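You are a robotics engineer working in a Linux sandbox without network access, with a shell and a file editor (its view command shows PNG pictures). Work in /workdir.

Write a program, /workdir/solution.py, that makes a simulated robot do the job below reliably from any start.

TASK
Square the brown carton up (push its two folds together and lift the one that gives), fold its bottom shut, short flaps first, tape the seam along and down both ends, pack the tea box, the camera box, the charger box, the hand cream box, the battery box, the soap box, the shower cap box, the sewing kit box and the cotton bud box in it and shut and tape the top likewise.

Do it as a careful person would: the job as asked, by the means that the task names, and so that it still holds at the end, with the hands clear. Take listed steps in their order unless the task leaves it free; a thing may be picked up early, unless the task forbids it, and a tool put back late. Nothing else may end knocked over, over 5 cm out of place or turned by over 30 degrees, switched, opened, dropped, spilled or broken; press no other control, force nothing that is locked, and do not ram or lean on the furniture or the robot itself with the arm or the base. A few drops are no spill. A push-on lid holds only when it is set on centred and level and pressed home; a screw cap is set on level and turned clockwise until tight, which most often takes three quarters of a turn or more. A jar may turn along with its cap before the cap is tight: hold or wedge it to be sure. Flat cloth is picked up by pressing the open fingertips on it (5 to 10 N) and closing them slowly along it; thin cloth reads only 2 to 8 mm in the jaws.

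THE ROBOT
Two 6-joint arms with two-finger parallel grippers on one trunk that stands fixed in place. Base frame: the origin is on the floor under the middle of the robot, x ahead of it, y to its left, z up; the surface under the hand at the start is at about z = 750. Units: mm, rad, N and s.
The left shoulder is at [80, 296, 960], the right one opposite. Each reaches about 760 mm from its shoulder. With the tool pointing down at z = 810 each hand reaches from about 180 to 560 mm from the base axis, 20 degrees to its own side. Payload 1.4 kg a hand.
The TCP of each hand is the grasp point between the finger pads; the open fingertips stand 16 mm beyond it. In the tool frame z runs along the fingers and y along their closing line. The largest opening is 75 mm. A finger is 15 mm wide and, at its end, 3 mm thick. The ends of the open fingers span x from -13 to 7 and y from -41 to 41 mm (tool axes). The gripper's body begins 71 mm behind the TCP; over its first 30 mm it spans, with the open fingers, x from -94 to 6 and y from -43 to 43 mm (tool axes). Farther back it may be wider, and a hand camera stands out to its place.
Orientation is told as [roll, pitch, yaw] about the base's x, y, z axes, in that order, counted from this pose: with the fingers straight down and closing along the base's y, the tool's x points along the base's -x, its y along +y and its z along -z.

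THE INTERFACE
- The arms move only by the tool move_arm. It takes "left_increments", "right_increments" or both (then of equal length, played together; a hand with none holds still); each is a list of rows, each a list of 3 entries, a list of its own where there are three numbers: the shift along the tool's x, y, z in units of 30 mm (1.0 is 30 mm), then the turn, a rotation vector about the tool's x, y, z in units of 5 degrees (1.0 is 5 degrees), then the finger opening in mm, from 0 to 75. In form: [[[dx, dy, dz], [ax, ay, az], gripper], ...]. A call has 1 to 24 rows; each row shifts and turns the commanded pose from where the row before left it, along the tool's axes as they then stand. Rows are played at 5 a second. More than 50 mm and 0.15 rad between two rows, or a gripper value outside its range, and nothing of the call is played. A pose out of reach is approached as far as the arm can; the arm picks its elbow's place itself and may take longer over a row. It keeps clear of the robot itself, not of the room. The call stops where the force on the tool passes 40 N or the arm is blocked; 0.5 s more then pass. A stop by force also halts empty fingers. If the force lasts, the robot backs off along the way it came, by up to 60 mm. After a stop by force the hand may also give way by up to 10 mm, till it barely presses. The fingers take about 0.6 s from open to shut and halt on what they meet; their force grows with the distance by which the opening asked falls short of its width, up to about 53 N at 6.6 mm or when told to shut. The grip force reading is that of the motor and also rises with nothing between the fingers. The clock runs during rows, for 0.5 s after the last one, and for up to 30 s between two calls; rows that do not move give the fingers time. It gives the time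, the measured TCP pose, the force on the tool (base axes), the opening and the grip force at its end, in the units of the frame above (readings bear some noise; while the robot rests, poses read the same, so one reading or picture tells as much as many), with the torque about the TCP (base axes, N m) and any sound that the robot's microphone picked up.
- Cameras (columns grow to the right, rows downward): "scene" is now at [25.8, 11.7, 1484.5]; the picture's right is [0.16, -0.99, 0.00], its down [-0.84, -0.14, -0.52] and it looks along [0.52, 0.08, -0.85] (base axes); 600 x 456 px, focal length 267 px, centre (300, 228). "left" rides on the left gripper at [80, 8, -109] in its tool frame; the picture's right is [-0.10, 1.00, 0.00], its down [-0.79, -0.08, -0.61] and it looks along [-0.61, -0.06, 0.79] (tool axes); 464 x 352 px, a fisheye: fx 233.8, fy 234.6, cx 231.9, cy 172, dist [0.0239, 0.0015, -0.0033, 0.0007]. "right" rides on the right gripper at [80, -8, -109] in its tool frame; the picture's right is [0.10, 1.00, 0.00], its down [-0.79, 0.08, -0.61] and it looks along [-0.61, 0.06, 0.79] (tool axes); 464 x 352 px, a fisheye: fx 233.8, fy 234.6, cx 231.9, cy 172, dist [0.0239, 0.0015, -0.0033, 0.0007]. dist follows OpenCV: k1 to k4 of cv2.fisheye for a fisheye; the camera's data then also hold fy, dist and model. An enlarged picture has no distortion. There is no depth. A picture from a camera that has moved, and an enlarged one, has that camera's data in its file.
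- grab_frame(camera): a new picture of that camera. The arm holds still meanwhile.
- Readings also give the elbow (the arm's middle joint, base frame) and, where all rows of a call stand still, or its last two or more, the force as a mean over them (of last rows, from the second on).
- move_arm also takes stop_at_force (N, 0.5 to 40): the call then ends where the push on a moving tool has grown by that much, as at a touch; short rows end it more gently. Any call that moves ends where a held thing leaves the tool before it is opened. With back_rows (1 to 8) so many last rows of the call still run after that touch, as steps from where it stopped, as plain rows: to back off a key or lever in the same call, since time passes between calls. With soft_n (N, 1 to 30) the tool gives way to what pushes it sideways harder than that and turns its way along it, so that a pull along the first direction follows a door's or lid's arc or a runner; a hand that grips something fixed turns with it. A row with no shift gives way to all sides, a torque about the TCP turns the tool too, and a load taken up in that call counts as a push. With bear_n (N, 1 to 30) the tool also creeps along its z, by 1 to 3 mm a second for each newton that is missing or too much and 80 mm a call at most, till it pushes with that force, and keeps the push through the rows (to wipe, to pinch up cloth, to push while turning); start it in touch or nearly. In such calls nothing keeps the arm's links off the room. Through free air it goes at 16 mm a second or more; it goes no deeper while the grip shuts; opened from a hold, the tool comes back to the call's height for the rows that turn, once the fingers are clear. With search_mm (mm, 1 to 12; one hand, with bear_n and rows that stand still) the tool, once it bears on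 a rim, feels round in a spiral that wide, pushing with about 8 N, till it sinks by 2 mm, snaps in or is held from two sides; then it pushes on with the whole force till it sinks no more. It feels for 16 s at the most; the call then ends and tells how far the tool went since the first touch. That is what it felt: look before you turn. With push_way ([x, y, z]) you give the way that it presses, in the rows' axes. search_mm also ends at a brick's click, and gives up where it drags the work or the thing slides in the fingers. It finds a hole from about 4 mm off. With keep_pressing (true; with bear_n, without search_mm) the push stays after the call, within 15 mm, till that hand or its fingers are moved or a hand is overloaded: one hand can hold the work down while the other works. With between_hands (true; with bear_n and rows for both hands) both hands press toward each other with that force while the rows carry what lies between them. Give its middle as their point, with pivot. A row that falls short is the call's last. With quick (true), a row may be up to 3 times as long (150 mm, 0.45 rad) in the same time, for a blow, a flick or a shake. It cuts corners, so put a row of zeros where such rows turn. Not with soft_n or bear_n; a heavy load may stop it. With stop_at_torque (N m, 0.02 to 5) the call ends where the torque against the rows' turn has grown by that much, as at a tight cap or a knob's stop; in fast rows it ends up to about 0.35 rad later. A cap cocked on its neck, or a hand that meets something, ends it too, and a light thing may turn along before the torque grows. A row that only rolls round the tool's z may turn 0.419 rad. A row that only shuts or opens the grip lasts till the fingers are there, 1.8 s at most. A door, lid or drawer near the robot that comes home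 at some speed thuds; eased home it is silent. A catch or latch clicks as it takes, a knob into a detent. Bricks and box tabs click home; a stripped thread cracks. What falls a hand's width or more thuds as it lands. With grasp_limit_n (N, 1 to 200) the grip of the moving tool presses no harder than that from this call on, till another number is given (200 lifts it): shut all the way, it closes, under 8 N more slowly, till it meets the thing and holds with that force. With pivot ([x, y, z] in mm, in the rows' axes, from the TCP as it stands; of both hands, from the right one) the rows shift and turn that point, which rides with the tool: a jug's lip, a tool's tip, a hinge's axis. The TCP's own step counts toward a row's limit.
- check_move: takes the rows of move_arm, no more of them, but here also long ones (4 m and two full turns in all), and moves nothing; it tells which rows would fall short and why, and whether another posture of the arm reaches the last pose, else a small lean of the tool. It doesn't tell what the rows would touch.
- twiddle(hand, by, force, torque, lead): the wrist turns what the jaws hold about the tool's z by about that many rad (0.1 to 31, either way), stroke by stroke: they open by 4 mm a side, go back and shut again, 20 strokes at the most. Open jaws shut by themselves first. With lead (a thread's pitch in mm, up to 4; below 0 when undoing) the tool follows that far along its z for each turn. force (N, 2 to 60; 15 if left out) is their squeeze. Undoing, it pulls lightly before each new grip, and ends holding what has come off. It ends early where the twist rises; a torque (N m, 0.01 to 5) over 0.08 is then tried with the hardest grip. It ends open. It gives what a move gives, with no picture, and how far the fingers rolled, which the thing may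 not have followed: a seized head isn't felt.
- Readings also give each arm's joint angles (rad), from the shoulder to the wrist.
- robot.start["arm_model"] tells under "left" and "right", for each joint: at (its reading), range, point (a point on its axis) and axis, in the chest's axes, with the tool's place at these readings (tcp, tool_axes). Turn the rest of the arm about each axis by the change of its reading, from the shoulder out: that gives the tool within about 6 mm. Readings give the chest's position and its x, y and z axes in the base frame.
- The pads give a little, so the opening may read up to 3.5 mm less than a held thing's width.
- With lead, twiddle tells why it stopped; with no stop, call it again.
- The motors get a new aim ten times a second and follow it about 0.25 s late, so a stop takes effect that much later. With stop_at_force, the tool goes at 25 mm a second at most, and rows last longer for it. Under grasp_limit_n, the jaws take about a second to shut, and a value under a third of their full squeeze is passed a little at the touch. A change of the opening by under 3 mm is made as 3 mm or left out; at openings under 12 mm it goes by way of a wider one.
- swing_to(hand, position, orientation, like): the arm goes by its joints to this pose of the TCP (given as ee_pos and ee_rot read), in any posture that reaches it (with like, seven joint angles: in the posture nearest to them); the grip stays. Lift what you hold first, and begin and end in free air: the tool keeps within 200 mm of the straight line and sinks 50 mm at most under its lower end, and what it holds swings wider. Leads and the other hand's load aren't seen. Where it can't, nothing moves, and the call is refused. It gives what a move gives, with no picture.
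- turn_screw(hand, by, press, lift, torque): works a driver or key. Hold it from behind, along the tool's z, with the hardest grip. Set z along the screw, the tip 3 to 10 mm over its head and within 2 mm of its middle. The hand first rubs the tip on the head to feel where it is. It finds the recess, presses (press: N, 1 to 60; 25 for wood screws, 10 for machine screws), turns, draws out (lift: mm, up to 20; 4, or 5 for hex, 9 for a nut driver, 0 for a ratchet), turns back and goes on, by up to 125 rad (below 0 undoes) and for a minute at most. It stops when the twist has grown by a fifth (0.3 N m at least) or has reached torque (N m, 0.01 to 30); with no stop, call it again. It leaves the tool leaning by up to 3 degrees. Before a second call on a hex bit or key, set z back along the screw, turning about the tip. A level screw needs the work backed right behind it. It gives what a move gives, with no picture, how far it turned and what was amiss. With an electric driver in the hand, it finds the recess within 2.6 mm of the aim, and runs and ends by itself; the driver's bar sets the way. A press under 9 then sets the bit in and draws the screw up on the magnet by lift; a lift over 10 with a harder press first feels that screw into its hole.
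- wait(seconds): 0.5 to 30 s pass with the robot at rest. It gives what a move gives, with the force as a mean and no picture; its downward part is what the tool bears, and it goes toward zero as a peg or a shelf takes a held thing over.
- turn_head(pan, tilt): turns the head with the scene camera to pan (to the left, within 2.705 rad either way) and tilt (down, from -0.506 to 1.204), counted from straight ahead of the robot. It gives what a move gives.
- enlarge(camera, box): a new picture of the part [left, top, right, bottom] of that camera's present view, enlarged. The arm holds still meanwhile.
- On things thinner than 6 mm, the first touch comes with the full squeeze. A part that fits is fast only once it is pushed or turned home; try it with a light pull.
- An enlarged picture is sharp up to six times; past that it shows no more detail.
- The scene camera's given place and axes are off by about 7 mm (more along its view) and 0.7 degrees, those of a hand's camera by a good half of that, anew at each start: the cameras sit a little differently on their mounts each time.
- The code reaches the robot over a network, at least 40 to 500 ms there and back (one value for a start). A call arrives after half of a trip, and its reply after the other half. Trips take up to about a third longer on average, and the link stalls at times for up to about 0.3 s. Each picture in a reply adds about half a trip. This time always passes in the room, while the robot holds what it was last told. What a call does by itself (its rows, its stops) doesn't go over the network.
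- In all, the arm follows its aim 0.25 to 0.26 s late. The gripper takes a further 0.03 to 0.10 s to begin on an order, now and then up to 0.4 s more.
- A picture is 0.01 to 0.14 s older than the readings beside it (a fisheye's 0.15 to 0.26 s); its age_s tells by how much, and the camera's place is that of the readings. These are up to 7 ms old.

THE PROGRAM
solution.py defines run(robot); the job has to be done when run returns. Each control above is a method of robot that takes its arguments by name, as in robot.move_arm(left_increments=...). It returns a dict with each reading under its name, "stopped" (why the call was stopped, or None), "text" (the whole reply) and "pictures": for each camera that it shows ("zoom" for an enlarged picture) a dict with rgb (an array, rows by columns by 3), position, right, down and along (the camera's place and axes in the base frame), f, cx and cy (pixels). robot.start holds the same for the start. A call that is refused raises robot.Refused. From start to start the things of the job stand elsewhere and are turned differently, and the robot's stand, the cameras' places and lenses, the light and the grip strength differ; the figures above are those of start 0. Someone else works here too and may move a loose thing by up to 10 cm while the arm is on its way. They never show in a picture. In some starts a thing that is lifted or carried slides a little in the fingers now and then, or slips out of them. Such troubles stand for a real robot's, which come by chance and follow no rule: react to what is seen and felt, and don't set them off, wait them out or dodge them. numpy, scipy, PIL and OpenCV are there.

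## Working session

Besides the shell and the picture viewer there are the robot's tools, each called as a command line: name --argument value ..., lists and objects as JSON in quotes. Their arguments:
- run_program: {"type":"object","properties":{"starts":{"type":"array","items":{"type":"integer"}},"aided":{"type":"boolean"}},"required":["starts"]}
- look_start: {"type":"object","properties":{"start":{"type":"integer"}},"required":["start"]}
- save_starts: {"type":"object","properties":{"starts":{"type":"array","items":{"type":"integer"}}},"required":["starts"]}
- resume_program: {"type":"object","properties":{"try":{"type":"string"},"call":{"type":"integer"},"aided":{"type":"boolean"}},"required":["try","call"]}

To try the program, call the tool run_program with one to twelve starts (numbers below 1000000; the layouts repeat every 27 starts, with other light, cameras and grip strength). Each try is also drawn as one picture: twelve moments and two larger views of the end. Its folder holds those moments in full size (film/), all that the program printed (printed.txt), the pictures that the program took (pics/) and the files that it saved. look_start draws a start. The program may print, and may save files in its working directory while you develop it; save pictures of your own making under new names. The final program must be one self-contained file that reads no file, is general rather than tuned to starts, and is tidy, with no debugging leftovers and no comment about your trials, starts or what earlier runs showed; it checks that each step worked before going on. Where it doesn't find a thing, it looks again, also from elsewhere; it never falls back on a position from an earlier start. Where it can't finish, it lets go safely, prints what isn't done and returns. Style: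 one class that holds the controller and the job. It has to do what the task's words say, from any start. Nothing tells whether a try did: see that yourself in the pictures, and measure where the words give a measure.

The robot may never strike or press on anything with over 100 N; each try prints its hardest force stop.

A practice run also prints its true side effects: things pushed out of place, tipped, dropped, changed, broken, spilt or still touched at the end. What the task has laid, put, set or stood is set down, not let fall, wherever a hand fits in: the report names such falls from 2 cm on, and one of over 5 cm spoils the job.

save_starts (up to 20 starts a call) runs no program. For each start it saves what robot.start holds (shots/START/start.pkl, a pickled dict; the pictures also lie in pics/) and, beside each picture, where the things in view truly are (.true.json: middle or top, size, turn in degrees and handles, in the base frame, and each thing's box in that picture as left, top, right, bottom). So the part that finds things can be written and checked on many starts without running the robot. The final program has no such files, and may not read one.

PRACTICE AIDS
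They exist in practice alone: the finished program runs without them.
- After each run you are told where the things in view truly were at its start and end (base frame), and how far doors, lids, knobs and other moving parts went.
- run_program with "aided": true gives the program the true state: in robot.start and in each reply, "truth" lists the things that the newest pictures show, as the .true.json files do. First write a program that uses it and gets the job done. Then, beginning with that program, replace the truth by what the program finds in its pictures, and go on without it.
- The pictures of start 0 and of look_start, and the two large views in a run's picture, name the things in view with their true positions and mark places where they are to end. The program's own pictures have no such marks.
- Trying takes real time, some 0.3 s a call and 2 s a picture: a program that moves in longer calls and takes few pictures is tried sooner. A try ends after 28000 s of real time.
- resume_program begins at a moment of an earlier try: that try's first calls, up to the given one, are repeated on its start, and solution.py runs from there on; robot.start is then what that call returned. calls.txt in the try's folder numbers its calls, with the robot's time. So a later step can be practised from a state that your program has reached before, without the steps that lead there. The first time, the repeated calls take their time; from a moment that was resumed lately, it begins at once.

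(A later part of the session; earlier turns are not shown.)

```bash
cd /workdir && cat src/d_job.py
```

```text
    # ---------------------------------------------------------------- the carton's frame

    def set_frame(self, origin, yaw):
        """u runs to the right along the carton, v away from the robot."""
        self.origin, self.yaw, self.u, self.v = origin, yaw, heading(yaw - 90), heading(yaw)

    def at(self, a, b, z):
        return self.origin + a * self.u + b * self.v + z * Z

    def both(self, make, *stages):
        """Paths for the two hands from make(hand, *stage)."""
        return {hand: [make(hand, *stage) for stage in stages] for hand in HANDS}

    def park(self, *hands, aside=0):
        """Takes hands up and aside, out of the head camera's view of the work."""
        self.swing(**{hand: tip_way(vec(315 - aside / 2, (340 + aside) * SIDE[hand], self.headroom),
                                    tool_axes(heading(SIDE[hand] * 10) * 0.3 - Z, -X)) for hand in hands or HANDS})

    def rise(self, *hands, height=None):
        """Takes hands straight up, above the carton or to a given height, and parks them."""
        paths = {}
        for hand in hands or HANDS:
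            p, R = self.want[hand][:2]
            paths[hand] = loose_way(hand, p + max((height or self.headroom) - (p + R @ TIP)[2], 0) * Z, R)
        self.swing(**paths)
        self.park(*hands)

    def release(self, hand, p):
        """Lowers what a hand holds until the TCP is at p, lets go of it and takes the hand up."""
        self.move(10, **{hand: way(p + 4 * Z)})
        self.forget(hand)
        self.move(10, **{hand: [way(p), way(), way(grip=min(75, self.opening(hand) + 38)), way(p + 50 * Z)]})
        self.move(**{hand: loose_way(hand, p + 130 * Z, self.want[hand][1])})

    def forget(self, hand):
        self.load[hand], self.contact[hand] = (0.0, ZERO), TIP
        self.taken.pop(hand, None)

    def put_back(self, hand):
        """Returns what a hand holds to where it was taken."""
        (p, R), (q, Q) = self.taken[hand], self.want[hand][:2]
        lift = max(985 - (q + Q @ self.contact[hand])[2], 0) * Z
        self.swing(**{hand: [loose_way(hand, q + lift, Q), loose_way(hand, p + 200 * Z, R)]})
        self.move(**{hand: way(p + 50 * Z, R)})
        self.release(hand, p)

    # ---------------------------------------------------------------- the tape gun

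    def see_gun(self, side):
        """Finds the lying gun with the right hand's camera, from above it with the camera on its nose's side or not."""
        for attempt in range(5):
            if self.gun:
                grip, yaw = self.gun
                self.swing(right=loose_way(RIGHT, grip + 150 * Z + 45 * (side > 0) * heading(yaw),
                                           tool_axes(-Z, side * heading(yaw)), 75))
            else:
                self.park(RIGHT, aside=50 * attempt)
            grip, yaw, match = find_gun(self.look(RIGHT))
            self.report_gun(grip, yaw, match)
            expected, self.gun = self.gun, (grip, yaw) if match > 0.3 else None
            if expected and self.gun and norm(grip - expected[0]) < 30 and abs(wrap(yaw - expected[1])) < 15:
                return
        raise RuntimeError('cannot find the tape gun')

    def grasp_gun(self, side, *places):
        """Grasps the lying gun by its handle, with the hand camera on its nose's side (1) or the other (-1)."""
        self.limit_grip(RIGHT, 200)
        for _ in range(3):
            self.see_gun(side)
            grip = self.gun[0]
            for lean in range(0, 40, 4):
                poses = [(p + 50 * Z, tool_axes(heading(yaw) * sin(lean) - Z * cos(lean), side * heading(yaw)))
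                         for p, yaw in (self.gun, *places)]
                if side > 0 or min(inverse(RIGHT, *pose)[1] for pose in poses) > 0.05:
                    break
            self.move(right=way(*poses[0], 60))
            self.settle(RIGHT)
            self.move(15, right=[way(grip), way(grip=0)])
            if self.holds_gun():
                self.load[RIGHT], self.taken[RIGHT] = (5.0, side * vec(54, -15, 0)), (grip, poses[0][1])
                return
            self.move(right=[way(grip=75), way(grip + 50 * Z)])
        raise RuntimeError('cannot grasp the tape gun')

    def holds_gun(self):
        return abs(self.opening(RIGHT) - 21.5) < 3.5

    def shift_gun(self, to_grip, to_yaw):
        """Lifts the lying gun a little and lays it down elsewhere."""
        for _ in range(3):
            self.grasp_gun(-1, (to_grip, to_yaw))
            self.gun_home = self.gun_home or self.gun
            to_R = turn(Z, to_yaw - self.gun[1]) @ self.want[RIGHT][1]
            self.move(15, right=[way(self.gun[0] + 22 * Z), way(to_grip + 22 * Z, to_R)])
            self.release(RIGHT, to_grip)
            self.gun = to_grip, to_yaw
            self.see_gun(-1)
            if norm(self.gun[0] - to_grip) < 20 and abs(self.gun[1] - to_yaw) < 8:
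                return self.park(RIGHT)
        raise RuntimeError('the tape gun does not stay in the hand')

    def set_gun_aside(self):
        """Lays the gun out of the carton's way, turned so that it can be taken the other way round for taping."""
        azimuth = np.degrees(np.arcsin((self.lane - 215) / 450))
        self.shift_gun(np.r_[(arm_base(RIGHT) + 450 * heading(azimuth))[:2], GUN_GRIP], azimuth + 70)

    # ---------------------------------------------------------------- squaring

    def drag(self, spots, origin, yaw):
        """Slides the carton to another place under two fingertips, the left and the right one's at spots."""
        paths = {}
        for hand, (a, b, z) in zip(HANDS, spots):
            track = [self.origin + share * (origin - self.origin) + z * Z
                     + turn(Z, self.yaw + share * (yaw - self.yaw)) @ vec(b, -a, 0) for share in (0, 0.33, 0.67, 1)]
            p, q = track[0], track[-1]
            R = within_reach(hand, [p + 60 * Z, q + 60 * Z], tool_axes(-Z, arm_base(hand) - p), (3, 1, 2), 0.12)
            pull = 3 * unit(q - p) - 6 * Z
            paths[hand] = [tip_way(p + 60 * Z, R, 0), tip_way(p + 10 * Z, R), tip_way(p, R, 0, -6 * Z),
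                           *[tip_way(point, R, 0, pull) for point in track], tip_way(q, R, 0, -4 * Z),
                           tip_way(q, R), tip_way(q + 15 * Z, R, 14), tip_way(q + 60 * Z, R)]
        self.swing(**{hand: path[0] for hand, path in paths.items()})
        self.move(**{hand: path[1] for hand, path in paths.items()})
        self.move(12, pressing=True, **{hand: path[2:] for hand, path in paths.items()})

    def place_flat(self):
        """Slides the flat carton to where both hands reach its folds."""
        place = vec(495, self.lane, TABLE)
        for _ in range(4):
            self.see_flat(self.flat.centre, 30)
            if norm(self.origin - place) < 18 and abs(self.yaw) < 4:
                return
            self.drag([(-70, -20, 8), (220, -20, 8)], place, 0)
            self.flat = self.flat._replace(centre=place - 85 * Y)
            self.park()
        raise RuntimeError('the flat carton does not slide')

    def open_carton(self):
        for hand in HANDS:
            self.limit_grip(hand, 200)
        for _ in range(5):
            self.place_flat()
            self.square_up()
            self.park()
            self.see_carton((*self.at(50, 0, 0)[:2], self.yaw, 50), (20, 30, 5, 30, *OPEN), (True, False, OPEN))
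            if self.shear > 50:
                del self.fixtures['flat']
                self.squared = True
                return
        raise RuntimeError('the carton does not open')

    def at_fold(self, hand, a, z, force, lean):
        """The edge of the upper fingertip at a fold of the flat carton."""
        inward, grip = self.u * SIDE[hand], 0 if hand == LEFT else 10
        R = tool_axes(inward * sin(lean) - Z * cos(lean) + 0.35 * self.v, -self.v)
        edge = TIP - Y * SIDE[hand] * (3 + grip / 2)
        return way(self.at(a, -10, z + (6 + grip) * sin(lean)) - R @ edge, R, grip, force)

    def square_up(self, left_lean=40, right_lean=37):
        """Pushes the folds together, lifts the right one and takes it well past upright."""
        u = self.u

        def left(a, z, force=ZERO, more=0):
            return self.at_fold(LEFT, a, z, force, left_lean + more)

        def right(a, z, force=ZERO, more=0):
            return self.at_fold(RIGHT, a, z, force, right_lean + more)

        def arc(angle, push):
            return right(120 + 170 * cos(angle), 170 * sin(angle) - 6, -push * (u * cos(angle) + Z * sin(angle)),
                         -angle / 10)

        self.swing(left=left(-140, 90), right=right(310, 90))
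        self.move(left=left(-138, 25), right=right(308, 25))
        self.settle(*HANDS)
        self.move(8, pressing=True, left=left(-132, 0, -8 * Z), right=right(304, 0, -6 * Z))
        self.feel(RIGHT, Z)
        self.move(8, pressing=True, right=[right(304, 0, -2 * Z), right(278, 0, -5 * u - 2 * Z)])
        self.origin = self.origin - 12 * u
        self.move(10, pressing=True, left=left(-120, 0, 11 * u - 8 * Z), right=right(290, 0, -14 * u - 2 * Z))
        stages = ((14, 17), (30, 14), (55, 8), (80, 6), (98, 6))
        self.move(10, pressing=True, right=[arc(*stage) for stage in stages],
                  left=[left(-120, 0, max(push * cos(angle) - 3, 0) * u - 8 * Z, angle / 10) for angle, push in stages])
        self.move(left=[left(-140, 70, more=10), left(-280, 170)])
        self.move(10, right=[arc(115, 7), arc(135, 7), arc(120, 3), arc(105, 3), arc(90, 3), right(210, 215, more=-9)])

    # ---------------------------------------------------------------- turning the carton

    def on_short_flap(self, hand, edge, yaw, tilt, pitch, grip=None, back=0, lift=0, shear=90):
        """A pinch on the near short flap of the carton tilted up about its far edge on the table."""
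        ahead, u = heading(yaw), heading(yaw - 90)
        along, across = ahead * cos(tilt) - Z * sin(tilt), ahead * sin(tilt) + Z * cos(tilt)
        flap = u * cos(shear) + across * sin(shear)
        fingers, (height, depth) = along * cos(pitch) - flap * sin(pitch), (110, 14) if pitch > 0 else (92, 30)
        p = edge + (3 + lift) * Z - SIDE[hand] * 121 * u + height * flap - (self.length - depth) * along - back * fingers
        return way(p, tool_axes(fingers, -flap), grip)

    def check_pinch(self, *hands):
        for hand in hands:
            if not 0.8 < self.opening(hand) < 5.5:
                raise RuntimeError(f'the {hand} hand does not hold its flap')

    def stand_up(self, to_centre, to_yaw):
        """Takes the lying carton by its near short flaps and stands it on its far end."""
        self.length = 189 if self.upright else 270
        start, yaw, shear = self.at(0, self.length - 135, 0), self.yaw, self.shear
        end = to_centre - 86 * heading(to_yaw)
        half, pinch = vec(485, (start[1] + end[1]) / 2, TABLE), self.on_short_flap
        self.swing(left=pinch(LEFT, start + 120 * Z, yaw, 0, 40, 75, 45, 0, shear))
        self.move(left=pinch(LEFT, start, yaw, 0, 18, 75, 46, 22, shear))
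        self.settle(LEFT, tolerance=4)
        self.move(left=[pinch(LEFT, start, yaw, 0, 10, 75, 0, 0, shear), way(grip=0)])
        self.note_('pinched')
        self.check_pinch(LEFT)
        self.move(15, left=[pinch(LEFT, start, yaw, 10, 10, 0, 0, 0, 85), pinch(LEFT, (start + half) / 2, yaw, 30, 10),
                            pinch(LEFT, half, 0, 50, 10)])
        self.note_('50')
        self.check_pinch(LEFT)
        self.swing(right=pinch(RIGHT, half, 0, 50, -35, 75, 100))
        self.move(right=[pinch(RIGHT, half, 0, 50, -35), way(grip=0)])
        self.check_pinch(RIGHT)
        self.move(left=[way(grip=24), pinch(LEFT, half, 0, 50, -35), way(grip=0)])
        self.note_('regrasped')
        self.check_pinch(*HANDS)
        stages = (half, 0, 53, 16), (0.6 * half + 0.4 * end, 0.33, 66, 22), (end + 15 * Y, 0.5, 84, 24), (end, 1, 93, 22), (end, 1, 90, -2)
        self.move(15, **self.both(pinch, *[(edge, share * to_yaw, tilt, -35, 0, 0, lift) for edge, share, tilt, lift in stages]))
        self.relax()
        self.set_frame(to_centre + (self.length - 87.5) * Z, to_yaw)

    def carry(self, centre, yaw):
        """Lifts the standing carton by its pinched short flaps and sets it down at another place."""
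        Q, to = turn(Z, yaw - self.yaw), np.r_[centre[:2], self.origin[2]]
        paths = {}
        for hand, (p, R, _, _) in self.want.items():
            q = to + Q @ (p - self.origin)
            paths[hand] = [way(p + 12 * Z), way(q + 12 * Z, Q @ R), way(q)]
        self.move(12, **paths)
        self.set_frame(to, yaw)

    def erect(self, centre, yaw):
        """Gets the squared carton to stand at a place, its short flaps upright between the fingers of both hands."""
        self.headroom = 1025 if self.upright else 1065
        if self.lying:
            self.stand_up(*((centre, yaw) if self.upright else (centre - (12, 12, 0), yaw - 3)))
        else:
            self.pinch_short_flaps()
            self.carry(centre, yaw)
        for attempt in range(4):
            self.check_pinch(*HANDS)
            self.see_standing(OPEN, 5, 20)
            if norm((self.origin - centre)[:2]) < 14 + 5 * attempt and abs(self.yaw - yaw) < 2.5 + attempt:
                return
            self.carry(centre, yaw)
        raise RuntimeError('the carton does not come to its place')

    def bent(self, hand, end, *folds):
        """The path that folds the upright short flap at one end, pinched by a hand, inward by these angles."""
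        p, R = self.want[hand][:2]
        hinge = np.r_[p[:2], self.origin[2]]
        turns = [turn(heading(self.yaw - 90 + self.shear), fold * SIDE[end]) for fold in folds]
        return [way(hinge + Q @ (p - hinge), Q @ R) for Q in turns]

    def on_end_flap(self, end, fold, grip=None, back=0):
        """A pinch from above on the standing carton's short flap at one end."""
        along = heading(self.yaw - 90 + self.shear)
        Q = turn(along, fold * SIDE[end])
        R = Q @ tool_axes(along * sin(35) - Z * cos(35), -along)
        return way(self.at(-121 * SIDE[end], 6, 0) + Q @ ((65 + back) * Z) - back / 2 * along, R, grip)

    def splay(self):
        """Bends the short flaps, both still pinched, outward and out of the packing hand's way."""
        self.move(15, **{hand: self.bent(hand, hand, -25, -50, -80, -40) for hand in HANDS})
        self.note_('splayed')
        self.move(**{hand: [way(grip=34), self.withdrawn(hand, 70)] for hand in HANDS})
        self.rise()
        self.see_standing(SPLAYED, (8, 8, 3, 3))

    def pinch_short_flaps(self):
        """Pinches both short flaps and takes them upright; a splayed left one is bent back so that it stays so."""
        folds, pinch = dict(zip(HANDS, self.folds)), self.on_end_flap
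        self.swing(**{hand: [loose_way(hand, *pinch(hand, folds[hand] * 0.4, 55, 95)[:3]), pinch(hand, folds[hand], 55, 60)]
                      for hand in HANDS})
        self.settle(*HANDS)
        self.move(**{hand: [pinch(hand, folds[hand]), way(grip=0)] for hand in HANDS})
< truncated lines 285-305 >
...       self.settle(RIGHT)
        self.move(right=[self.on_end_flap(LEFT, fold), way(grip=0), self.on_end_flap(LEFT, 0)])
        self.check_pinch(RIGHT)
        self.crease(LEFT)
        self.see_standing(CREASED, (10, 10, 3, 3))

    def fingertip(self, hand, a, b, z, lean, grip=None, force=ZERO):
        """A fingertip over the carton, the hand leaning out over its own end."""
        inward = self.u * SIDE[hand]
        if hand == LEFT:
            return tip_way(self.at(a, b, z), tool_axes(inward * sin(lean) - Z * cos(lean), -Z), grip, force)
        R = tool_axes(inward * sin(lean) - Z * cos(lean) + 0.45 * self.v, 0.7 * self.u - self.v)
        return tip_way(self.at(a, b, z), within_reach(hand, self.at(a, b, z), R), grip, force)

    def bar(self, a, z, lean=36):
        """The right hand with the slope of its fingers about level, to press the short flaps down."""
        R = tool_axes(-self.u * sin(lean) - Z * cos(lean), -self.u)
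        R = within_reach(RIGHT, self.at(a, -10, z), R, (1, 3, 1.2), 0.04)
        return tip_way(self.at(a, -16 - R @ vec(-70, 0, -80) @ self.v, z), R, 0)

    def fold_short_flaps(self):
        self.swing(right=self.bar(10, 150, 45))
        self.move(right=self.bar(10, 100, 45))
        stages = ((-35, 15, 43), (-36, -6, 50)) if self.upright else ((-35, 0), (-38, -35))
        self.move(15, right=[self.bar(*stage) for stage in ((-10, 50, 42), *stages)])
        self.note_('right')
        self.move(right=[self.bar(-35, 40), self.bar(-35, 125), self.bar(-120, 125)])
        self.move(15, right=[self.bar(*stage) for stage in ((-115, 85, 34), (-90, 55, 30), (-56, 25, 30), (-54, 3))])
        self.note_('left')
        self.settle(RIGHT)
        self.note_('left')
        self.see_standing((85, 85, 0, 0), (6, 6, 3, 3))
        if min(self.folds[:2]) < 60:
            raise RuntimeError('the short flaps are not shut')

    def on_long_flap(self, side, fold, grip=None, back=0, up=0):
        """The left hand at the left end of the back (side 1) or front (-1) long flap."""
        flap, pitch = Z * cos(fold) - side * self.v * sin(fold), 6 + back / 7
        fingers = self.u * cos(pitch) - flap * sin(pitch)
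        p = self.at(-102 + 84 * side * cos(self.shear) - back, 84 * side, 4 + up) + 60 * flap
        return way(p, tool_axes(fingers, -flap), grip)

    def pinch_long_flap(self, side, fold):
        for deeper in 0, 10:
            self.move(left=self.on_long_flap(side, fold, 60, 45))
            self.settle(LEFT, tolerance=4)
            self.move(left=[self.on_long_flap(side, fold, back=-deeper), way(grip=0)])
            if self.opening(LEFT) > 0.8:
                break
        self.check_pinch(LEFT)

    def swivel(self):
        """Draws the carton's left end in by its pinched flap, until the arms can pass each other in taping."""
        angle = np.clip((17.5 + self.origin @ vec(0.06, 0.082, 0) - self.yaw) / 1.24, 0, 24)
        pivot, Q = self.at(160, 0, 0), turn(Z, angle)
        forces = {LEFT: -2 * self.v, RIGHT: -5 * Z}
        self.move(8, **{hand: [way(force=forces[hand]), (*loose_way(hand, pivot + Q @ (p - pivot), Q @ R)[:3], forces[hand]),
                               way(force=force)]
                        for hand, (p, R, _, force) in self.want.items()})
        self.set_frame(pivot + Q @ (self.origin - pivot), self.yaw + angle)

    def fold_long_flaps(self):
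        pinch, tip = self.on_long_flap, self.fingertip
        front, back = self.folds[2:] * (self.folds[2:] > 12)
        self.swing(left=pinch(1, back, 60, 70, 25))
        self.pinch_long_flap(1, back)
        self.move(12, left=[pinch(1, max(fold, back)) for fold in (15, 30, 40)])
        self.note_('back 43')
        if not back:
            self.swing(30, right=[self.bar(-45, 70), self.bar(0, 130)])
        self.move(12, left=[pinch(1, 60), pinch(1, 74)])
        self.note_('back 76')
        self.swing(right=tip(RIGHT, 85, 20, 120, 25, 0))
        self.move(15, right=[tip(RIGHT, 70, 20, 60, 25), tip(RIGHT, 70, 20, 26, 25)])
        self.move(15, left=pinch(1, 80), right=tip(RIGHT, 70, 20, 16, 25, 0, -3.5 * Z))
        self.note_('R on')
        self.move(left=[pinch(1, 80, 34, up=12), pinch(1, 80, back=55, up=12)])
        self.note_('released')
        self.move(12, right=tip(RIGHT, 70, 20, 7, 25, 0, -8 * Z))
        self.note_('back flat')
        self.move(left=pinch(-1, front, 60, 55, 20))
        self.see_standing((90, 90, front, 90), (1, 1, 3, 3))
        self.pinch_long_flap(-1, front)
        self.move(12, left=[pinch(-1, max(fold, front)) for fold in (15, 30, 45, 60, 76)])
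        self.note_('front')
        self.swivel()
        self.note_('swivelled')
        self.move(left=[way(grip=14), pinch(-1, 50, 50), pinch(-1, 50, back=55, up=8)])
        self.swing(left=self.straddle(-25, 120, a=-130))
        self.see_standing((90, 90, 40, 90), (1, 1, 6, 3))
        self.move(left=self.straddle(-30, 75))
        self.move(12, left=[self.straddle(-57 + 60 * sin(fold), 4 + 60 * cos(fold), (self.v * cos(fold) - Z * sin(fold)) * push)
                            for fold, push in ((15, 0), (35, 0), (55, 1), (72, 2))] + [self.straddle(0, 7, -12 * Z)])
        self.move(right=[way(), self.shifted(RIGHT, 45 * Z, 14), tip(RIGHT, 160, -40, 130, 25)])
        self.park(RIGHT)
        self.see_standing(SHUT, (1, 1, 5, 5))
        if min(self.folds) < 78:
            raise RuntimeError('the long flaps are not shut')

    def press_shut(self, centre):
        """Presses down long flaps that have been shut before; if tape holds them, at the place for taping."""
        if min(self.folds) > 80:
            self.slide(centre, 29)
        self.swing(left=(*self.straddle(0, 120)[:2], 75, ZERO))
        self.settle(LEFT)
        self.move(12, left=[(*self.straddle(0, 25)[:2], 75, -5 * Z), self.straddle(0, 7, -12 * Z)])
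        self.see_standing(SHUT, (1, 1, 5, 5))

    def straddle(self, b, z, force=ZERO, a=-75):
        """The left hand's open fingertips, one for each long flap."""
        R = tool_axes(self.u * sin(35) - Z * cos(35), -self.u)
        return tip_way(self.at(a, b, z), within_reach(LEFT, self.at(a, b, z), R, (2, 1, 2), 0.04), 52, force)

    # ---------------------------------------------------------------- taping

    def take_gun(self):
        """Picks the lying gun up with the hand camera toward its nose."""
        self.grasp_gun(1)
        self.contact[RIGHT] = ROLLER
        grip, R = self.want[RIGHT][:2]
        self.move(15, right=[way(grip + 50 * Z), loose_way(RIGHT, grip + 200 * Z, R)])

    def roller(self, a, z, lean, push=(0, 0), skew=0):
        """The gun nose down with its roller over the seam; push is along u and z."""
        u = heading(self.yaw - 90 + skew)
        R = turn(u, -4) @ tool_axes(np.cross(Z, u), u * sin(lean) - Z * cos(lean))
        return way(self.at(a, 0, z) - R @ self.contact[RIGHT], R, 0, push[0] * self.u + push[1] * Z)

    def see_roller(self):
        """Holds the roller beside the carton's right end and finds where it sits in the hand."""
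        for a in 165, 195, 145:
            self.move(right=self.roller(a, 35, 12))
            self.settle(RIGHT)
            p, R = self.pose(RIGHT)
            place, match = find_roller(self.zoom(p + R @ ROLLER, 110), p, R, self.table_tint)
            self.report_roller(place, match)
            if match > 0.55:
                self.contact[RIGHT] = place
                return
        raise RuntimeError('cannot see the roller of the tape gun')

    def roll(self, *path):
        """Rolls the gun along a path. Gives what was heard: a rip is tape running off, a snap is tape parting."""
        self.sounds = []
        self.move(8, fragile=True, right=list(path))
        return re.findall('rip|snap', ' '.join(self.sounds)) or ['nothing']

    def anchor(self, z, force=ZERO, back=0, grip=None):
        """The left fingertips on the far left corner of the shut carton, out of the gun's way."""
        R = tool_axes(heading(-100) * sin(66) - Z * cos(66), -Z) @ turn(Z, -55)
        return tip_way(self.at(-80, 64, z) - back * R[:, 2], R, grip, force)

    def start_tape(self):
        """Lays tape up the right end and onto the top, while the left hand holds the flaps down."""
        roller, end, top = self.roller, False, False
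        self.swing(right=roller(240, 70, 12))
        for _ in range(3):
            self.see_roller()
            self.move(15, right=roller(158, -46, 12))
            self.settle(RIGHT)
            self.move(8, right=[roller(134, -46, 12), roller(134, -46, 12, (-4.5, 0))])
            self.feel(RIGHT, self.u, 25)
            self.troller()
            end |= self.roll(roller(134, -46, 12, (-4.5, 0)), roller(134, -6, 12, (-4.5, 0.5)))[-1] == 'rip'
            self.move(8, right=[roller(134, 14, 12), roller(130, 34, 12), roller(100, 32, 12), roller(102, 19, 12),
                                roller(102, 19, 12, (0, -7))])
            self.feel(RIGHT, Z, 25)
            top |= self.roll(roller(102, 19, 12, (0, -7)), roller(35, 19, 12, (-0.5, -7)))[-1] == 'rip'
            self.troller()
            if end and top:
                return
            self.move(15, right=[roller(35, 19, 12), roller(60, 120, 12), roller(170, 120, 12)])
        raise RuntimeError('the tape does not take')

    def finish_tape(self):
        """Lays the tape on along the seam and down the left end, and tears it off."""
        roller, skew = self.roller, np.clip(45 - self.yaw, 0, 16)
        self.move(left=[self.straddle(0, 7), self.straddle(0, 50), self.straddle(30, 70, a=-200)])
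        self.swing(left=self.anchor(50, back=40, grip=0))
        self.move(left=self.anchor(25))
        self.move(12, left=[self.anchor(10), self.anchor(10, -17 * Z)])
        top = self.roll(roller(-50, 19, 30, (-0.5, -7), skew / 2), roller(-112, 19, 54, (-0.5, -7), skew))
        self.note_('far edge')
        self.troller()
        self.move(8, right=[roller(-120, 19, 55, skew=skew), roller(-148, 18, 58, skew=skew), roller(-148, -8, 58, skew=skew),
                            roller(-137, -8, 58, skew=skew), roller(-137, -8, 58, (4.5, 0), skew)])
        self.feel(RIGHT, self.u, 25)
        end = self.roll(*[roller(-137, z, lean, (4.5, -0.5), skew) for z, lean in ((-8, 58), (-30, 58), (-50, 54))])
        self.note_('down')
        self.troller()
        self.move(8, right=[roller(-137, -48, 54, skew=skew), roller(-160, -42, 52, skew=skew)])
        self.move(left=[self.anchor(10), self.anchor(24, grip=20), self.anchor(55, back=30)])
        self.park(LEFT)
        self.move(right=roller(-170, 75, 40, skew=skew))
        return set(top) == {'rip'} and end[0] == 'rip'

    def tape(self):
        """Tapes the seam of the flaps that the left hand holds down, and checks the tape."""
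        self.take_gun()
        self.start_tape()
        heard = self.finish_tape()
        self.swing(right=self.roller(240, 150 if self.upright else 80, 12))
        self.put_back(RIGHT)
        self.park()
        self.see_standing(SHUT, (1, 1, 5, 5), 25)
        view = self.zoom(self.origin, 150)
        seam = np.array([[self.at(a, b, 7) for b in (-10, 0, 10)] for a in range(-108, 109, 6)])
        covered = sample(np.float32(orangeness(view, self.table_tint)), project(view, seam)).max(1).mean()
        self.report_tape(heard, covered)
        if not heard or covered < 0.96 or min(self.folds) < 80:
            raise RuntimeError('the tape does not cover the seam and both ends')
        self.taped = True

    def close(self, centre, yaw):
        """Folds the open end shut at a place and tapes it, going on from how far that has got."""
        if self.lying or max(self.folds[2:]) < 20:
            self.erect(centre, yaw)
            self.crease_short_flaps()
            self.fold_short_flaps()
        if min(self.folds[2:]) < 36:
            self.fold_long_flaps()
        else:
            self.press_shut(centre + vec(-42, -28, 0))
        self.tape()

    def hook(self, hand, centre, yaw, pitch, gap=0, squeeze=0):
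        """The pad of the outer one of the open fingers on an end wall, the inner finger beside a long wall."""
        inward, slant = heading(yaw - 90) * SIDE[hand], heading(yaw) * cos(pitch) - Z * sin(pitch)
        R = tool_axes(inward * sin(36) + slant * cos(36), np.cross(slant, heading(yaw - 90)))
        return way(centre - (124 + gap) * inward - R @ self.contact[hand], R, 75, squeeze * inward)

    def lay_down(self, to_centre, to_yaw):
        """Takes the carton between both hands and lays it on its back, its open end toward the robot."""
        start, yaw = self.at(0, -64, -45), self.yaw
        end = to_centre + 5 * heading(to_yaw) + 152 * Z
        self.contact = {hand: TIP + 37.5 * SIDE[hand] * Y for hand in HANDS}
        self.swing(**{hand: loose_way(hand, *self.hook(hand, start + 95 * Z, yaw, 45, 60)[:3]) for hand in HANDS})
        self.move(**self.both(self.hook, (start + 20 * Z - 15 * self.v, yaw, 35, 60), (start - 10 * self.v, yaw, 30, 25)))
        self.settle(*HANDS, tolerance=4)
        self.note_('near')
        self.move(8, **self.both(self.hook, (start, yaw, 30, 12), (start, yaw, 30), (start, yaw, 30, 0, 7)))
        self.note_('squeezed')
        for stage in ((start + 50 * Z + 20 * X, yaw, 32, 0, 7), ((start + end) / 2 + 84 * Z, to_yaw, 38, 0, 7),
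                      (end + 70 * Z - 30 * X, to_yaw, 47, 0, 7), (end - 10 * Z, to_yaw, 47, 0, 7)):
            self.move(10, **self.both(self.hook, stage))
            self.note_('turning')
        self.move(10, **self.both(self.hook, (end, to_yaw, 47), (end + 12 * Z, to_yaw, 50, 25), (end + 80 * Z, to_yaw, 50, 40)))
        self.contact = {hand: TIP for hand in HANDS}
        self.set_frame(to_centre, to_yaw)

    def slide(self, centre, yaw):
        """Slides the carton, lying or standing with its taped end up, to a place."""
        for attempt in range(4):
            place, top = np.r_[centre[:2], self.origin[2]], 176 if self.lying else 7
            if norm(self.origin - place) < (30 if self.lying else 20) + 4 * attempt and abs(self.yaw - yaw) < 6 + 4 * self.lying:
                return
            self.drag([(-80, 0, top), (80, 0, top)], place, yaw + 0.12 * (yaw - self.yaw))
            self.set_frame(place, yaw)
            self.park()
            self.see_squared((self.lying, self.upright, self.folds))

    def turn_over(self):
        """Stands the carton on its taped bottom, by way of its back, ready for packing."""
        centre, yaw = TURNING_PLACE
        if not self.upright:
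            self.slide(centre, yaw)
            self.lay_down(centre + 57 * X, yaw)
            self.rise()
            self.see_squared((True, True, OPEN), (False, True, OPEN), (False, False, SHUT))
        if not self.upright:
            raise RuntimeError('the carton does not turn over')
        if self.lying:
            self.slide(centre + 57 * X, yaw)
        self.erect(*PACKING_PLACE)
        self.splay()
```

```bash
cd /workdir && cat src/e_boxes.py src/f_pack.py
```

```text
    # ---------------------------------------------------------------- choosing grasps

    def obstacles(self, name):
        return {other: block for other, block in {**self.boxes, **self.fixtures}.items() if other != name}

    def awkwardness(self, hand, name, p, R, opening):
        """A cost for each of many poses by reach and clearance, and the thing that is nearest to the hand."""
        margin = np.minimum(inverse(hand, p, R)[1], inverse(hand, p + LIFT * Z, R)[1])
        cost = 100 * np.maximum(0.15 - margin, 0) + 1000 * (margin < 0.03)
        nearest, within = np.full(len(p), '', object), margin >= 0.03
        points = p[within, None] + np.concatenate(hand_parts(opening)) @ R[within].transpose(0, 2, 1)
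        camera, obstacles = points[:, -8:], self.obstacles(name)
        gaps = np.array([gap(block, points).min(1) for block in obstacles.values()])
        cost[within] += (2 * np.maximum(14 - gaps.min(0), 0) + 3 * np.maximum(TABLE + 12 - camera[..., 2].min(1), 0)
                         + 5 * np.maximum(((215, 892) - camera.mean(1)[:, ::2]).min(1), 0))
        nearest[within] = np.array(list(obstacles))[gaps.argmin(0)]
        return cost, nearest

    def grasp_poses(self, name, across, options):
        """Tool poses across one of a box's sides for rows of (flip, skew, pitch, offset, depth)."""
        box, (flip, skew, pitch, offset, depth) = self.boxes[name], options.T
        along = box.yaw + 90 * (1 - across) + flip
        R = tool_axes(heading(along + skew) * cos(pitch)[:, None] - np.outer(sin(pitch), Z), -heading(along + skew))
        tip = box.centre + np.outer(box.half[2] - depth + 6 * cos(pitch), Z) + heading(along) * (8 * cos(pitch) + offset)[:, None]
        return tip - R @ TIP, R

    def best_of(self, hand, name, across, options, dislike):
        (p, R), width = self.grasp_poses(name, across, options), 2 * self.boxes[name].half[across]
        opening = min(75, width + 22)
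        cost, nearest = self.awkwardness(hand, name, p, R, opening)
        best = np.argmin(cost + dislike)
        return Grasp((cost + dislike)[best], hand, name, p[best], R[best], opening, width, nearest[best])

    def best_grasp(self, hand, name):
        half, grasps = self.boxes[name].half, []
        flip, skew, pitch, off, raised = grid((0, 180), (-16, -8, 0, 8, 16), (95, 85, 75, 66, 58, 52, 46, 42),
                                              (0, 0.4, 0.8), (0, 6)).T
        for across in (0, 1):
            options = np.c_[flip, skew, pitch, off * (6 - half[1 - across]), min(26, 2 * half[2] - 4) - raised]
            dislike = (0.1 * np.abs(pitch - 78) + 0.4 * np.abs(skew) + 10 * off ** 2 + 0.6 * raised
                       + 1.2 * np.maximum(2 * half[across] / cos(skew) + 15 * np.abs(sin(skew)) - 54, 0))
            grasps.append(self.best_of(hand, name, across, options, dislike))
        return min(grasps)

    def best_pull(self, hand, name):
        """For a box too far to grasp: the upper finger's pad on its top, the lower finger before it."""
        box = self.boxes[name]
        pitch, swing, roll, off, aside = grid((36, 40, 44, 48, 52, 56), (-14, 0, 14), (-90, 90), np.arange(0, 29, 3),
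                                              np.arange(-16, 17, 4)).T
        azimuth = bearing(box.centre - arm_base(hand)) + swing
        R = tool_axes(heading(azimuth) * cos(pitch)[:, None] - np.outer(sin(pitch), Z), -Z) @ turn(Z, roll)
        tip = box.centre + box.half[2] * Z - heading(azimuth) * off[:, None] + heading(azimuth + 90) * aside[:, None]
        opening = np.minimum((2 * box.half[2] - 4) / cos(pitch) - 3, 60)
        down = -R[..., 1] * np.sign(R[:, 2:, 1]) * opening[:, None]
        inset = (box.half - np.abs((tip - box.centre) @ turn(Z, box.yaw)))[:, :2].min(1)
        room = np.minimum(gap(box, tip + down + 5 * R[..., 0]), gap(box, tip + down - 5 * R[..., 0]))
        cost = 12 + 2 * np.maximum(box.half[2] + 3 - inset, 0) + 3 * np.maximum(4 - room, 0) + 0.2 * np.abs(aside)
        p, good = tip + down / 2 - R @ TIP, np.argsort(cost + 1000 * (inverse(hand, tip - R @ TIP, R)[1] < 0.03))[:300]
        extra, nearest = self.awkwardness(hand, name, p[good], R[good], 40)
        best = np.argmin(cost[good] + extra)
        i = good[best]
        return Grasp(cost[i] + extra[best], hand, name, p[i], R[i], opening[i], 0, nearest[best])

    def best_place(self, grasp, spots, dislike, need=6):
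        """Which of the spots to set a grasped box on: the cost, the box's centre and the turn that it gets.

        need is the most that it costs if the box is awkward to take from there for packing."""
        def cost_of(p, R):
            return self.awkwardness(grasp.hand, grasp.name, centre + Q @ (p - box.centre), Q @ R, grasp.opening)[0]

        box, others = self.boxes[grasp.name], self.obstacles(grasp.name).values()
        crowding = np.maximum(box.half[:2].min() + 30 - np.min([gap(block, spots + 15 * Z) for block in others], 0), 0)
        index, swing = grid(np.argsort(dislike + crowding)[:150], np.arange(-60, 61, 15)).T
        index = index.astype(int)
        centre = spots[index] + box.half[2] * Z
        angle = bearing((centre - arm_base(grasp.hand)).T) + swing - bearing(grasp.R[:, 2] - grasp.R[:, 0])
        Q = turn(Z, angle)
        outline = centre[:, None] + (grid((-1, 0, 1), (-1, 0, 1), (-0.2,)) * box.half) @ turn(Z, -box.yaw - angle)
        room = np.min([gap(block, outline).min(1) for block in others], 0)
        cost = cost_of(grasp.p, grasp.R) + 1.2 * np.maximum(30 - room, 0) + 1000 * (room < 5) + 0.04 * np.abs(swing) + dislike[index]
        if grasp.hand == LEFT:
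            poses = self.grasp_poses(grasp.name, *self.packing_options(grasp.name, 3))
            cost += np.minimum(np.minimum(*map(cost_of, *poses)), need)
        best = cost.argmin()
        return cost[best], centre[best], angle[best]

    # ---------------------------------------------------------------- clearing the work area

    def stowed(self, centre, margin=0):
        """Whether a box there is clear of the carton's work area and easy for the left hand to reach."""
        return ((centre[..., 1] > self.lane + 205 + margin + 3 * (centre[..., 2] - TABLE))
                & (gap(OPEN_CARTON, centre) > 58 + margin) & (norm((centre - arm_base(LEFT))[..., :2]) < 635 - margin))

    def free_spots(self, name):
        """Places to stow a box on, and how much each is in the way of the work or of reaching other boxes."""
        spots = grid(np.arange(290, 680, 16), np.arange(self.lane + 247, 620, 16), (TABLE,))
        spots = spots[self.stowed(spots + self.boxes[name].half[2] * Z, 13) & (gap(self.table, spots) < -48)
                      & (gap(self.fixtures['wall'], spots) > 75)]
        dislike = 0.1 * np.maximum(self.lane + 290 - spots[:, 1], 0) - 0.012 * norm(spots - vec(430, 100, TABLE))
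        for other, box in self.boxes.items():
            out = box.centre - arm_base(LEFT)
            if other != name and not self.stowed(box.centre) and box.centre[1] > -20 and norm(out[:2]) > 620:
                lane = Block(box.centre - 120 * heading(bearing(out)), bearing(out), vec(120, 35, 100))
                dislike += np.clip(45 - gap(lane, spots), 0, 40)
        return spots, dislike

    def relay_spots(self):
        """Places on the flat carton where the left hand can take a box over, and how far they are for it."""
        spots = np.array([self.at(a, b, 12) for a, b in grid(range(-75, 60, 20), range(-90, 91, 20))])
        return spots, 0.08 * np.abs(norm((spots - arm_base(LEFT))[:, :2]) - 520)

    def next_clearing(self):
        """The easiest next move toward having all boxes stowed; None when they are."""
        options = []
        for name, box in self.boxes.items():
            if not self.stowed(box.centre):
                for hand in HANDS if box.centre[2] - box.half[2] < TABLE + 6 else (LEFT,):
                    grasp = self.best_grasp(hand, name)
                    options.append(grasp._replace(cost=grasp.cost + 6 * (hand == RIGHT)))
                    if 640 < norm((box.centre - arm_base(hand))[:2]) < 770:
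                        options.append(self.best_pull(hand, name))
        options = [grasp._replace(cost=grasp.cost + 12 * self.tried[grasp.hand, grasp.name, grasp.width]) for grasp in options]
        best = min(options, default=None)
        if best and best.cost > 30 and best.nearest in self.boxes and self.stowed(self.boxes[best.nearest].centre):
            blocker = self.best_grasp(LEFT, best.nearest)
            return min(best, blocker._replace(cost=blocker.cost + 25 * self.tried[LEFT, blocker.name, blocker.width]))
        return best

    # ---------------------------------------------------------------- moving boxes

    def limit_grip(self, hand, newtons):
        self.call('move_arm', grasp_limit_n=newtons, **{hand + '_increments': [[[0, 0, 0], [0, 0, 0], self.want[hand][2]]]})

    def aim(self, grasp):
        """Looks at a box from above the grasp. Gives the grasp corrected, or None if the box is elsewhere."""
        hand, box = grasp.hand, self.boxes[grasp.name]
        p, R = self.want[hand][:2]
        vantage = grasp.p + LIFT * Z - 45 * grasp.R[:, 2] * (1, 1, 0)
        height = 950 if 'carton' in self.fixtures else 875
        self.swing(**{hand: [loose_way(hand, np.r_[p[:2], max(p[2], height)], R),
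                             loose_way(hand, np.r_[vantage[:2], height], grasp.R, grasp.opening)]})
        self.move(**{hand: loose_way(hand, vantage, grasp.R)})
        view = self.look(hand)
        seen, score = max((fit_box(view, box._replace(yaw=box.yaw + quarter), (7, 7, 4, 4), 18)
                           for quarter in (0, 90)[:1 + (grasp.name == 'tea')]), key=lambda match: match[1])
        seen = seen._replace(centre=view.position + RANGE * (seen.centre - view.position))
        self.report(grasp, box, seen, score)
        if score < 0.95 or abs(seen.centre[2] - box.centre[2]) > 13:
            self.boxes[grasp.name], score = self.spot_box(view, grasp.name)
            if score < 0.9 or norm(self.boxes[grasp.name].centre - box.centre) < 10:
                self.boxes[grasp.name] = box
                self.find_again(grasp.name)
            return None
        self.boxes[grasp.name] = seen._replace(centre=np.r_[seen.centre[:2], box.centre[2]])
        if norm(seen.centre - box.centre) > 22 or abs(seen.yaw - box.yaw) > 12:
            return None
        Q = turn(Z, seen.yaw - box.yaw)
        return grasp._replace(p=seen.centre + Q @ (grasp.p - box.centre), R=Q @ grasp.R)

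    def find_again(self, *needed):
        """Takes the hands out of the way and looks for all boxes that are still on the table."""
        self.rise(height=950 if 'carton' in self.fixtures else 865)
        self.find_boxes(*needed)
        if 'flat' in self.fixtures:
            self.see_flat(self.flat.centre, 25)
            for name, box in self.boxes.items():
                ray, raised = self.head.position - box.centre, 12 * (gap(self.flat, box.centre * (1, 1, 0) + TABLE * Z) < 0)
                self.boxes[name] = box._replace(centre=box.centre + ray / ray[2] * (TABLE + raised + box.half[2] - box.centre[2]))

    def holds(self, grasp):
        return abs(self.opening(grasp.hand) - grasp.width + 1) < 6

    def lost(self, grasp):
        """Whether a carried box has slipped out; it is then looked for."""
        if self.holds(grasp):
            return False
        self.forget(grasp.hand)
        self.move(**{grasp.hand: way(grip=grasp.opening)})
        self.find_again(grasp.name)
        return True

    def lower(self, hand, p, *heights):
        """Takes a hand straight down to a place, by way of heights above it where it is trimmed."""
        for height in heights:
            self.move(15, **{hand: way(p + height * Z)})
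            self.retrim(hand)
        self.move(10, **{hand: way(p)})

    def pick(self, grasp):
        """Grasps a box and lifts it. Gives the grasp as it was made, or None."""
        hand = grasp.hand
        self.move(**{hand: way(grasp.p + 52 * Z, grasp.R)})
        self.settle(hand, tolerance=4)
        self.lower(hand, grasp.p, 40, 30)
        self.brief(hand)
        if 4 < -self.miss(hand)[2] < 12:
            self.retrim(hand)
            self.move(**{hand: way()})
        if -self.miss(hand)[2] < 7:
            self.move(**{hand: way(grip=0)})
            self.brief(hand)
            made = grasp._replace(p=self.pose(hand)[0])
            if self.holds(grasp):
                self.move(15, **{hand: way(grasp.p + LIFT * Z)})
                if self.holds(grasp):
                    self.taken[hand] = made.p, made.R
                    return made
        return self.move(**{hand: [way(grip=75), way(grasp.p + LIFT * Z)]})

    def put(self, grasp, centre, angle):
        """Carries a box low over the table and sets it down."""
        hand, box = grasp.hand, self.boxes[grasp.name]
        base, Q = arm_base(hand), turn(Z, wrap(angle))
        a, b = grasp.p - base, centre + Q @ (grasp.p - box.centre) - base
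        path = []
        for share in np.linspace(0, 1, 5)[1:]:
            radius, azimuth = ((1 - share) * vec(norm(a[:2]), bearing(a)) + share * vec(norm(b[:2]), bearing(b)))
            path.append(way(base + radius * heading(azimuth) + (max(a[2], b[2]) + LIFT) * Z, turn(Z, share * wrap(angle)) @ grasp.R))
        outline = np.concatenate([p + np.concatenate(hand_parts(75)) @ R.T for p, R, _, _ in path[:-1]])
        if 'carton' in self.fixtures and gap(self.fixtures['carton'], outline).min() < 10:
            path = [loose_way(hand, p + 130 * Z, R) for p, R, _, _ in [self.want[hand], *path]] + path[-1:]
        self.move(25, **{hand: path})
        if self.lost(grasp):
            return
        self.lower(hand, base + b - 3 * Z, 30, 15)
        self.brief(hand)
        self.forget(hand)
        self.move(**{hand: [way(grip=grasp.opening), way(base + b + LIFT * Z)]})
        self.boxes[grasp.name] = Block(centre, box.yaw + angle, box.half)

    def pull(self, grasp):
        """Draws a box nearer under a finger's pad."""
        hand, box = grasp.hand, self.boxes[grasp.name]
        out = (box.centre - arm_base(hand)) * (1, 1, 0)
        shift = -unit(out) * np.clip(norm(out) - 650, 35, 70)
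        self.move(**{hand: way(grasp.p + 38 * Z, grasp.R)})
        self.settle(hand)
        self.move(8, pressing=True, **{hand: [way(grasp.p), way(force=-4 * Z), way(grasp.p + shift, force=1.5 * unit(shift) - 4 * Z),
                                              way(), way(grasp.p + 1.2 * shift + LIFT * Z)]})
        self.find_again(grasp.name)

    def shift_box(self, grasp, *places):
        """One try at pulling a box nearer or at setting it on the best of the places."""
        self.tried[grasp.hand, grasp.name, grasp.width] += 1
        grasp = self.aim(grasp)
        if grasp and not grasp.width:
            self.pull(grasp)
        elif grasp:
            cost, centre, angle = self.best_place(grasp, *places)
            if cost > 500:
                raise RuntimeError(f'there is no room for the {grasp.name} box')
            grasp = self.pick(grasp)
            if grasp:
                self.put(grasp, centre, angle)

    def clear_work_area(self):
        """Stows all boxes on the left; the right hand passes those that only it can reach by way of the flat carton."""
        last = LEFT
        for hand in HANDS:
            self.limit_grip(hand, 12)
        for _ in range(45):
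            grasp = self.next_clearing()
            if grasp is None:
                return self.rise(last, height=865)
            if grasp.cost > 500:
                raise RuntimeError(f'the {grasp.name} box is out of reach')
            if grasp.hand != last:
                self.rise(last, height=865)
                last = grasp.hand
            self.shift_box(grasp, *(self.free_spots(grasp.name) if last == LEFT else self.relay_spots()))
        raise RuntimeError('the boxes cannot be cleared away')

    # ---------------------------------------------------------------- packing

    @staticmethod
    def packing_hold(name):
        """The hand's pitch and its offset on the box that keep it clear of the carton's ends."""
        return (80, -9) if SLOTS[name][0] > 0 else (91, 11)

    def packing_options(self, name, *flatter):
        """The side across which a box is taken for packing, and the ways to do so."""
        half, (pitch, offset) = self.boxes[name].half, self.packing_hold(name)
        return half[:2].argmin(), grid((0, 180), (0,), pitch - vec(*flatter), (offset,), (min(20 if SLOTS[name][1] > 0 else 17, 2 * half[2] - 4),))

    def packing_grasp(self, name):
        across, options = self.packing_options(name, 0, 4, 8)
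        return self.best_of(LEFT, name, across, options, 1.5 * (options[0, 2] - options[:, 2]))

    def way_in(self, grasp, aside=0):
        """The path of a grasped box between the long flaps down to its slot, where it leans away from the wall."""
        box, (a, b) = self.boxes[grasp.name], SLOTS[grasp.name]
        level = turn(Z, self.yaw - 90 - bearing(grasp.R[:, 2] - grasp.R[:, 0]))
        tilt = self.packing_hold(grasp.name)[0] - np.degrees(np.arctan2(-grasp.R[2, 2], -grasp.R[2, 0]))
        lean = turn(self.u, 14 if b > 0 else -11) @ turn(self.v, tilt)
        edge = np.sign(b) * grasp.width / 2 * self.v
        floor = FLOOR + self.stacks[a, b] + box.half.max() * abs(sin(tilt)) - self.origin[2]
        R = lean @ level @ grasp.R
        tip = self.at(a, b + aside * np.sign(b), floor) - edge + lean @ (level @ (grasp.p - box.centre) + box.half[2] * Z + edge) + R @ TIP
        a, b = (tip - self.origin) @ np.c_[self.u, self.v]
        points = self.at(-170, 0, 135), self.at(a - 50, 0.3 * b, 85), self.at(a - 4, 0.7 * b, 30), tip + 22 * Z - 0.08 * b * self.v
        return [tip_way(point, within_reach(LEFT, point, R, (2, 1, 3), 0.03)) for point in points] + [tip_way(tip, R)]

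    def way_to_pack(self, name):
        """The cheaper of packing a box as it lies and of first setting it elsewhere.

        Gives the cost, the grasp, the places to choose from if any, and where it is taken for packing."""
        direct = self.packing_grasp(name)
        plan = direct.cost + 2 * max(direct.cost - 18, 0) + 10 * self.tried[name], direct, None, direct.p
        if plan[0] < 20:
            return plan
        grasp, (spots, dislike) = self.best_grasp(LEFT, name), self.free_spots(name)
        places = spots, dislike + np.maximum(norm((spots - arm_base(LEFT))[:, :2]) - 530, 0), 400
        cost, centre, _ = self.best_place(grasp, *places)
        cost += 20 + grasp.cost + 10 * self.tried[LEFT, name, grasp.width]
        return plan if plan[0] < cost else (cost, grasp, places, centre)

    def next_packing(self, name):
        """The grasp for the next move toward packing a box, with the places for it unless it goes into the carton."""
        best = self.way_to_pack(name)[:3]
        for other, box in self.boxes.items():
            grasp = self.best_grasp(LEFT, other)
            effort = 22 + grasp.cost + 15 * self.tried[LEFT, other, grasp.width]
            if other != name and effort < best[0]:
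                self.boxes[other] = box._replace(centre=ZERO)
                cost, _, _, needed = self.way_to_pack(name)
                self.boxes[other] = box
                if effort + cost < best[0]:
                    spots, dislike = self.free_spots(other)
                    places = spots, dislike + sum(0.6 * np.maximum(125 - norm(spots - p), 0) for p in (needed, self.boxes[name].centre))
                    best = min(best, (effort + cost + self.best_place(grasp, *places)[0], grasp, places), key=lambda plan: plan[0])
        if best[0] > 500:
            raise RuntimeError(f'cannot get at the {name} box')
        return best[1:]

    def see_open(self):
        self.see_standing(self.folds, 3)
        self.fixtures['carton'] = OPEN_CARTON._replace(centre=self.at(-25, 0, TABLE - self.origin[2]), yaw=self.yaw)

    def put_in(self, grasp):
        """Sets a lifted box in its slot, or a little beside it if it does not go down there."""
        self.see_open()
        (p, R), path = self.want[LEFT][:2], self.way_in(grasp)
        self.swing(30, left=[loose_way(LEFT, np.r_[(p + 0.2 * (path[0][0] - p))[:2], 980], R), path[0]])
        if self.lost(grasp):
            return
        self.move(20, left=path[1])
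        for aside in 0, -7, 7, -14:
            path = self.way_in(grasp, aside)
            self.move(20, left=path[2])
            self.settle(LEFT, tolerance=4)
            self.move(12, left=path[3])
            if norm(self.miss(LEFT)) < 10:
                self.retrim(LEFT)
            self.move(8, left=path[4])
            self.brief()
            if -self.miss(LEFT)[2] < 13:
                break
        else:
            raise RuntimeError(f'the {grasp.name} box does not go down in the carton')
        self.forget(LEFT)
        self.stacks[SLOTS[grasp.name]] += 2 * self.boxes.pop(grasp.name).half[2]
        self.move(left=way(grip=grasp.width + 8))
        self.move(15, left=path[3:1:-1])
        self.move(left=path[1::-1])
        self.swing(left=loose_way(LEFT, vec(390, 270, 985), R))
        self.report_packed()

    def pack(self):
        self.limit_grip(LEFT, 12)
        self.find_again()
        self.see_open()
        for name in list(self.boxes):
            self.tried.clear()
            for _ in range(10):
                grasp, places = self.next_packing(name)
                if places:
                    self.shift_box(grasp, *places)
                elif grasp := self.aim(grasp):
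                    self.tried[name] += 1
                    if grasp := self.pick(grasp):
                        self.put_in(grasp)
                if name not in self.boxes:
                    break
            else:
                raise RuntimeError(f'cannot pack the {name} box')
        self.limit_grip(LEFT, 200)
        self.park()
        self.see_open()
```

```bash
cd /workdir && sed -n 1,32p runs/119_start1001/log.txt | cut -c1-170
```

```text
7 carton 514 -238 7 2 L q=0.82 err=[  3. -23.] -0.6 sh0
8 carton 513 -238 6 2 L q=0.88 err=[  3. -23.] -0.7 sh0
sightings [20, 16] [True, True]
cal [-0.1  0.6  0.6  1.5 -0.4  1.3] [-0.3  0.   0.7  1.3 -0.3 -2.2] [ 2.7  2.  -0.5  0.2  0.3  0. ] [ 3.9 -1.5 -5.4  0.   0.2 -0.1] [-5.   4.1 -3.9 -0.5 -0.7 -0.2]
world [-6.8 -6.1  0.1]
27 carton 502 -220 7 2 L q=0.75 err=[-8. -5.] 0.0 sh0
--ck 27 stock t 39.5
30 gun [ 525. -527.] 20 m=0.50 None
32 gun [ 529. -522.] 20 m=0.81 err=[-11.  -3.] 1 tilt=0
40 gun [ 346. -645.] 21 m=0.83 err=[-13.  -2.] 1 tilt=0
--ck 41 gun t 62.2
46 hand  l grasp c=0 pitch=75 at=[501.  56. 768.] d=[-2. -2. -1.],1 sc=1.5 true=[-9. -7. -1.],-0 tilt=0
TEXT 54 the left forearm leant on something, up to 28 N
STOP 55 stopped in row 6 (left hand): the force on the tool passed its limit at 40 N (the readings are from after the 
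TEXT 55 the left forearm leant on something, up to 43 N
TEXT 55 hardest press of base, trunk or arm so far: 42 N
TROUBLE 55 clear_work_area:1805 shift_box:1789 put:1757 move:606 play:679 halt:694
Trouble: stopped in row 6 (left hand): the force on the tool passed its limit at 40 N (the readings are from after the stop)
TEXT 56 the left forearm leant on something, up to 9 N
TEXT 56 hardest press of base, trunk or arm so far: 42 N
TEXT 57 the left forearm leant on something, up to 10 N
TEXT 57 hardest press of base, trunk or arm so far: 42 N
TEXT 58 the left forearm leant on something, up to 9 N
TEXT 58 hardest press of base, trunk or arm so far: 42 N
TEXT 60 the left forearm leant on something, up to 9 N
TEXT 60 hardest press of base, trunk or arm so far: 42 N
TEXT 61 the left forearm leant on something, up to 8 N
TEXT 61 hardest press of base, trunk or arm so far: 42 N
STOP 62 stopped in row 3 (left hand): the arm was blocked; the commanded pose is now the measured one
TEXT 62 the left forearm leant on something, up to 21 N
TEXT 62 hardest press of base, trunk or arm so far: 42 N
TEXT 63 hardest press of base, trunk or arm so far: 42 N
```

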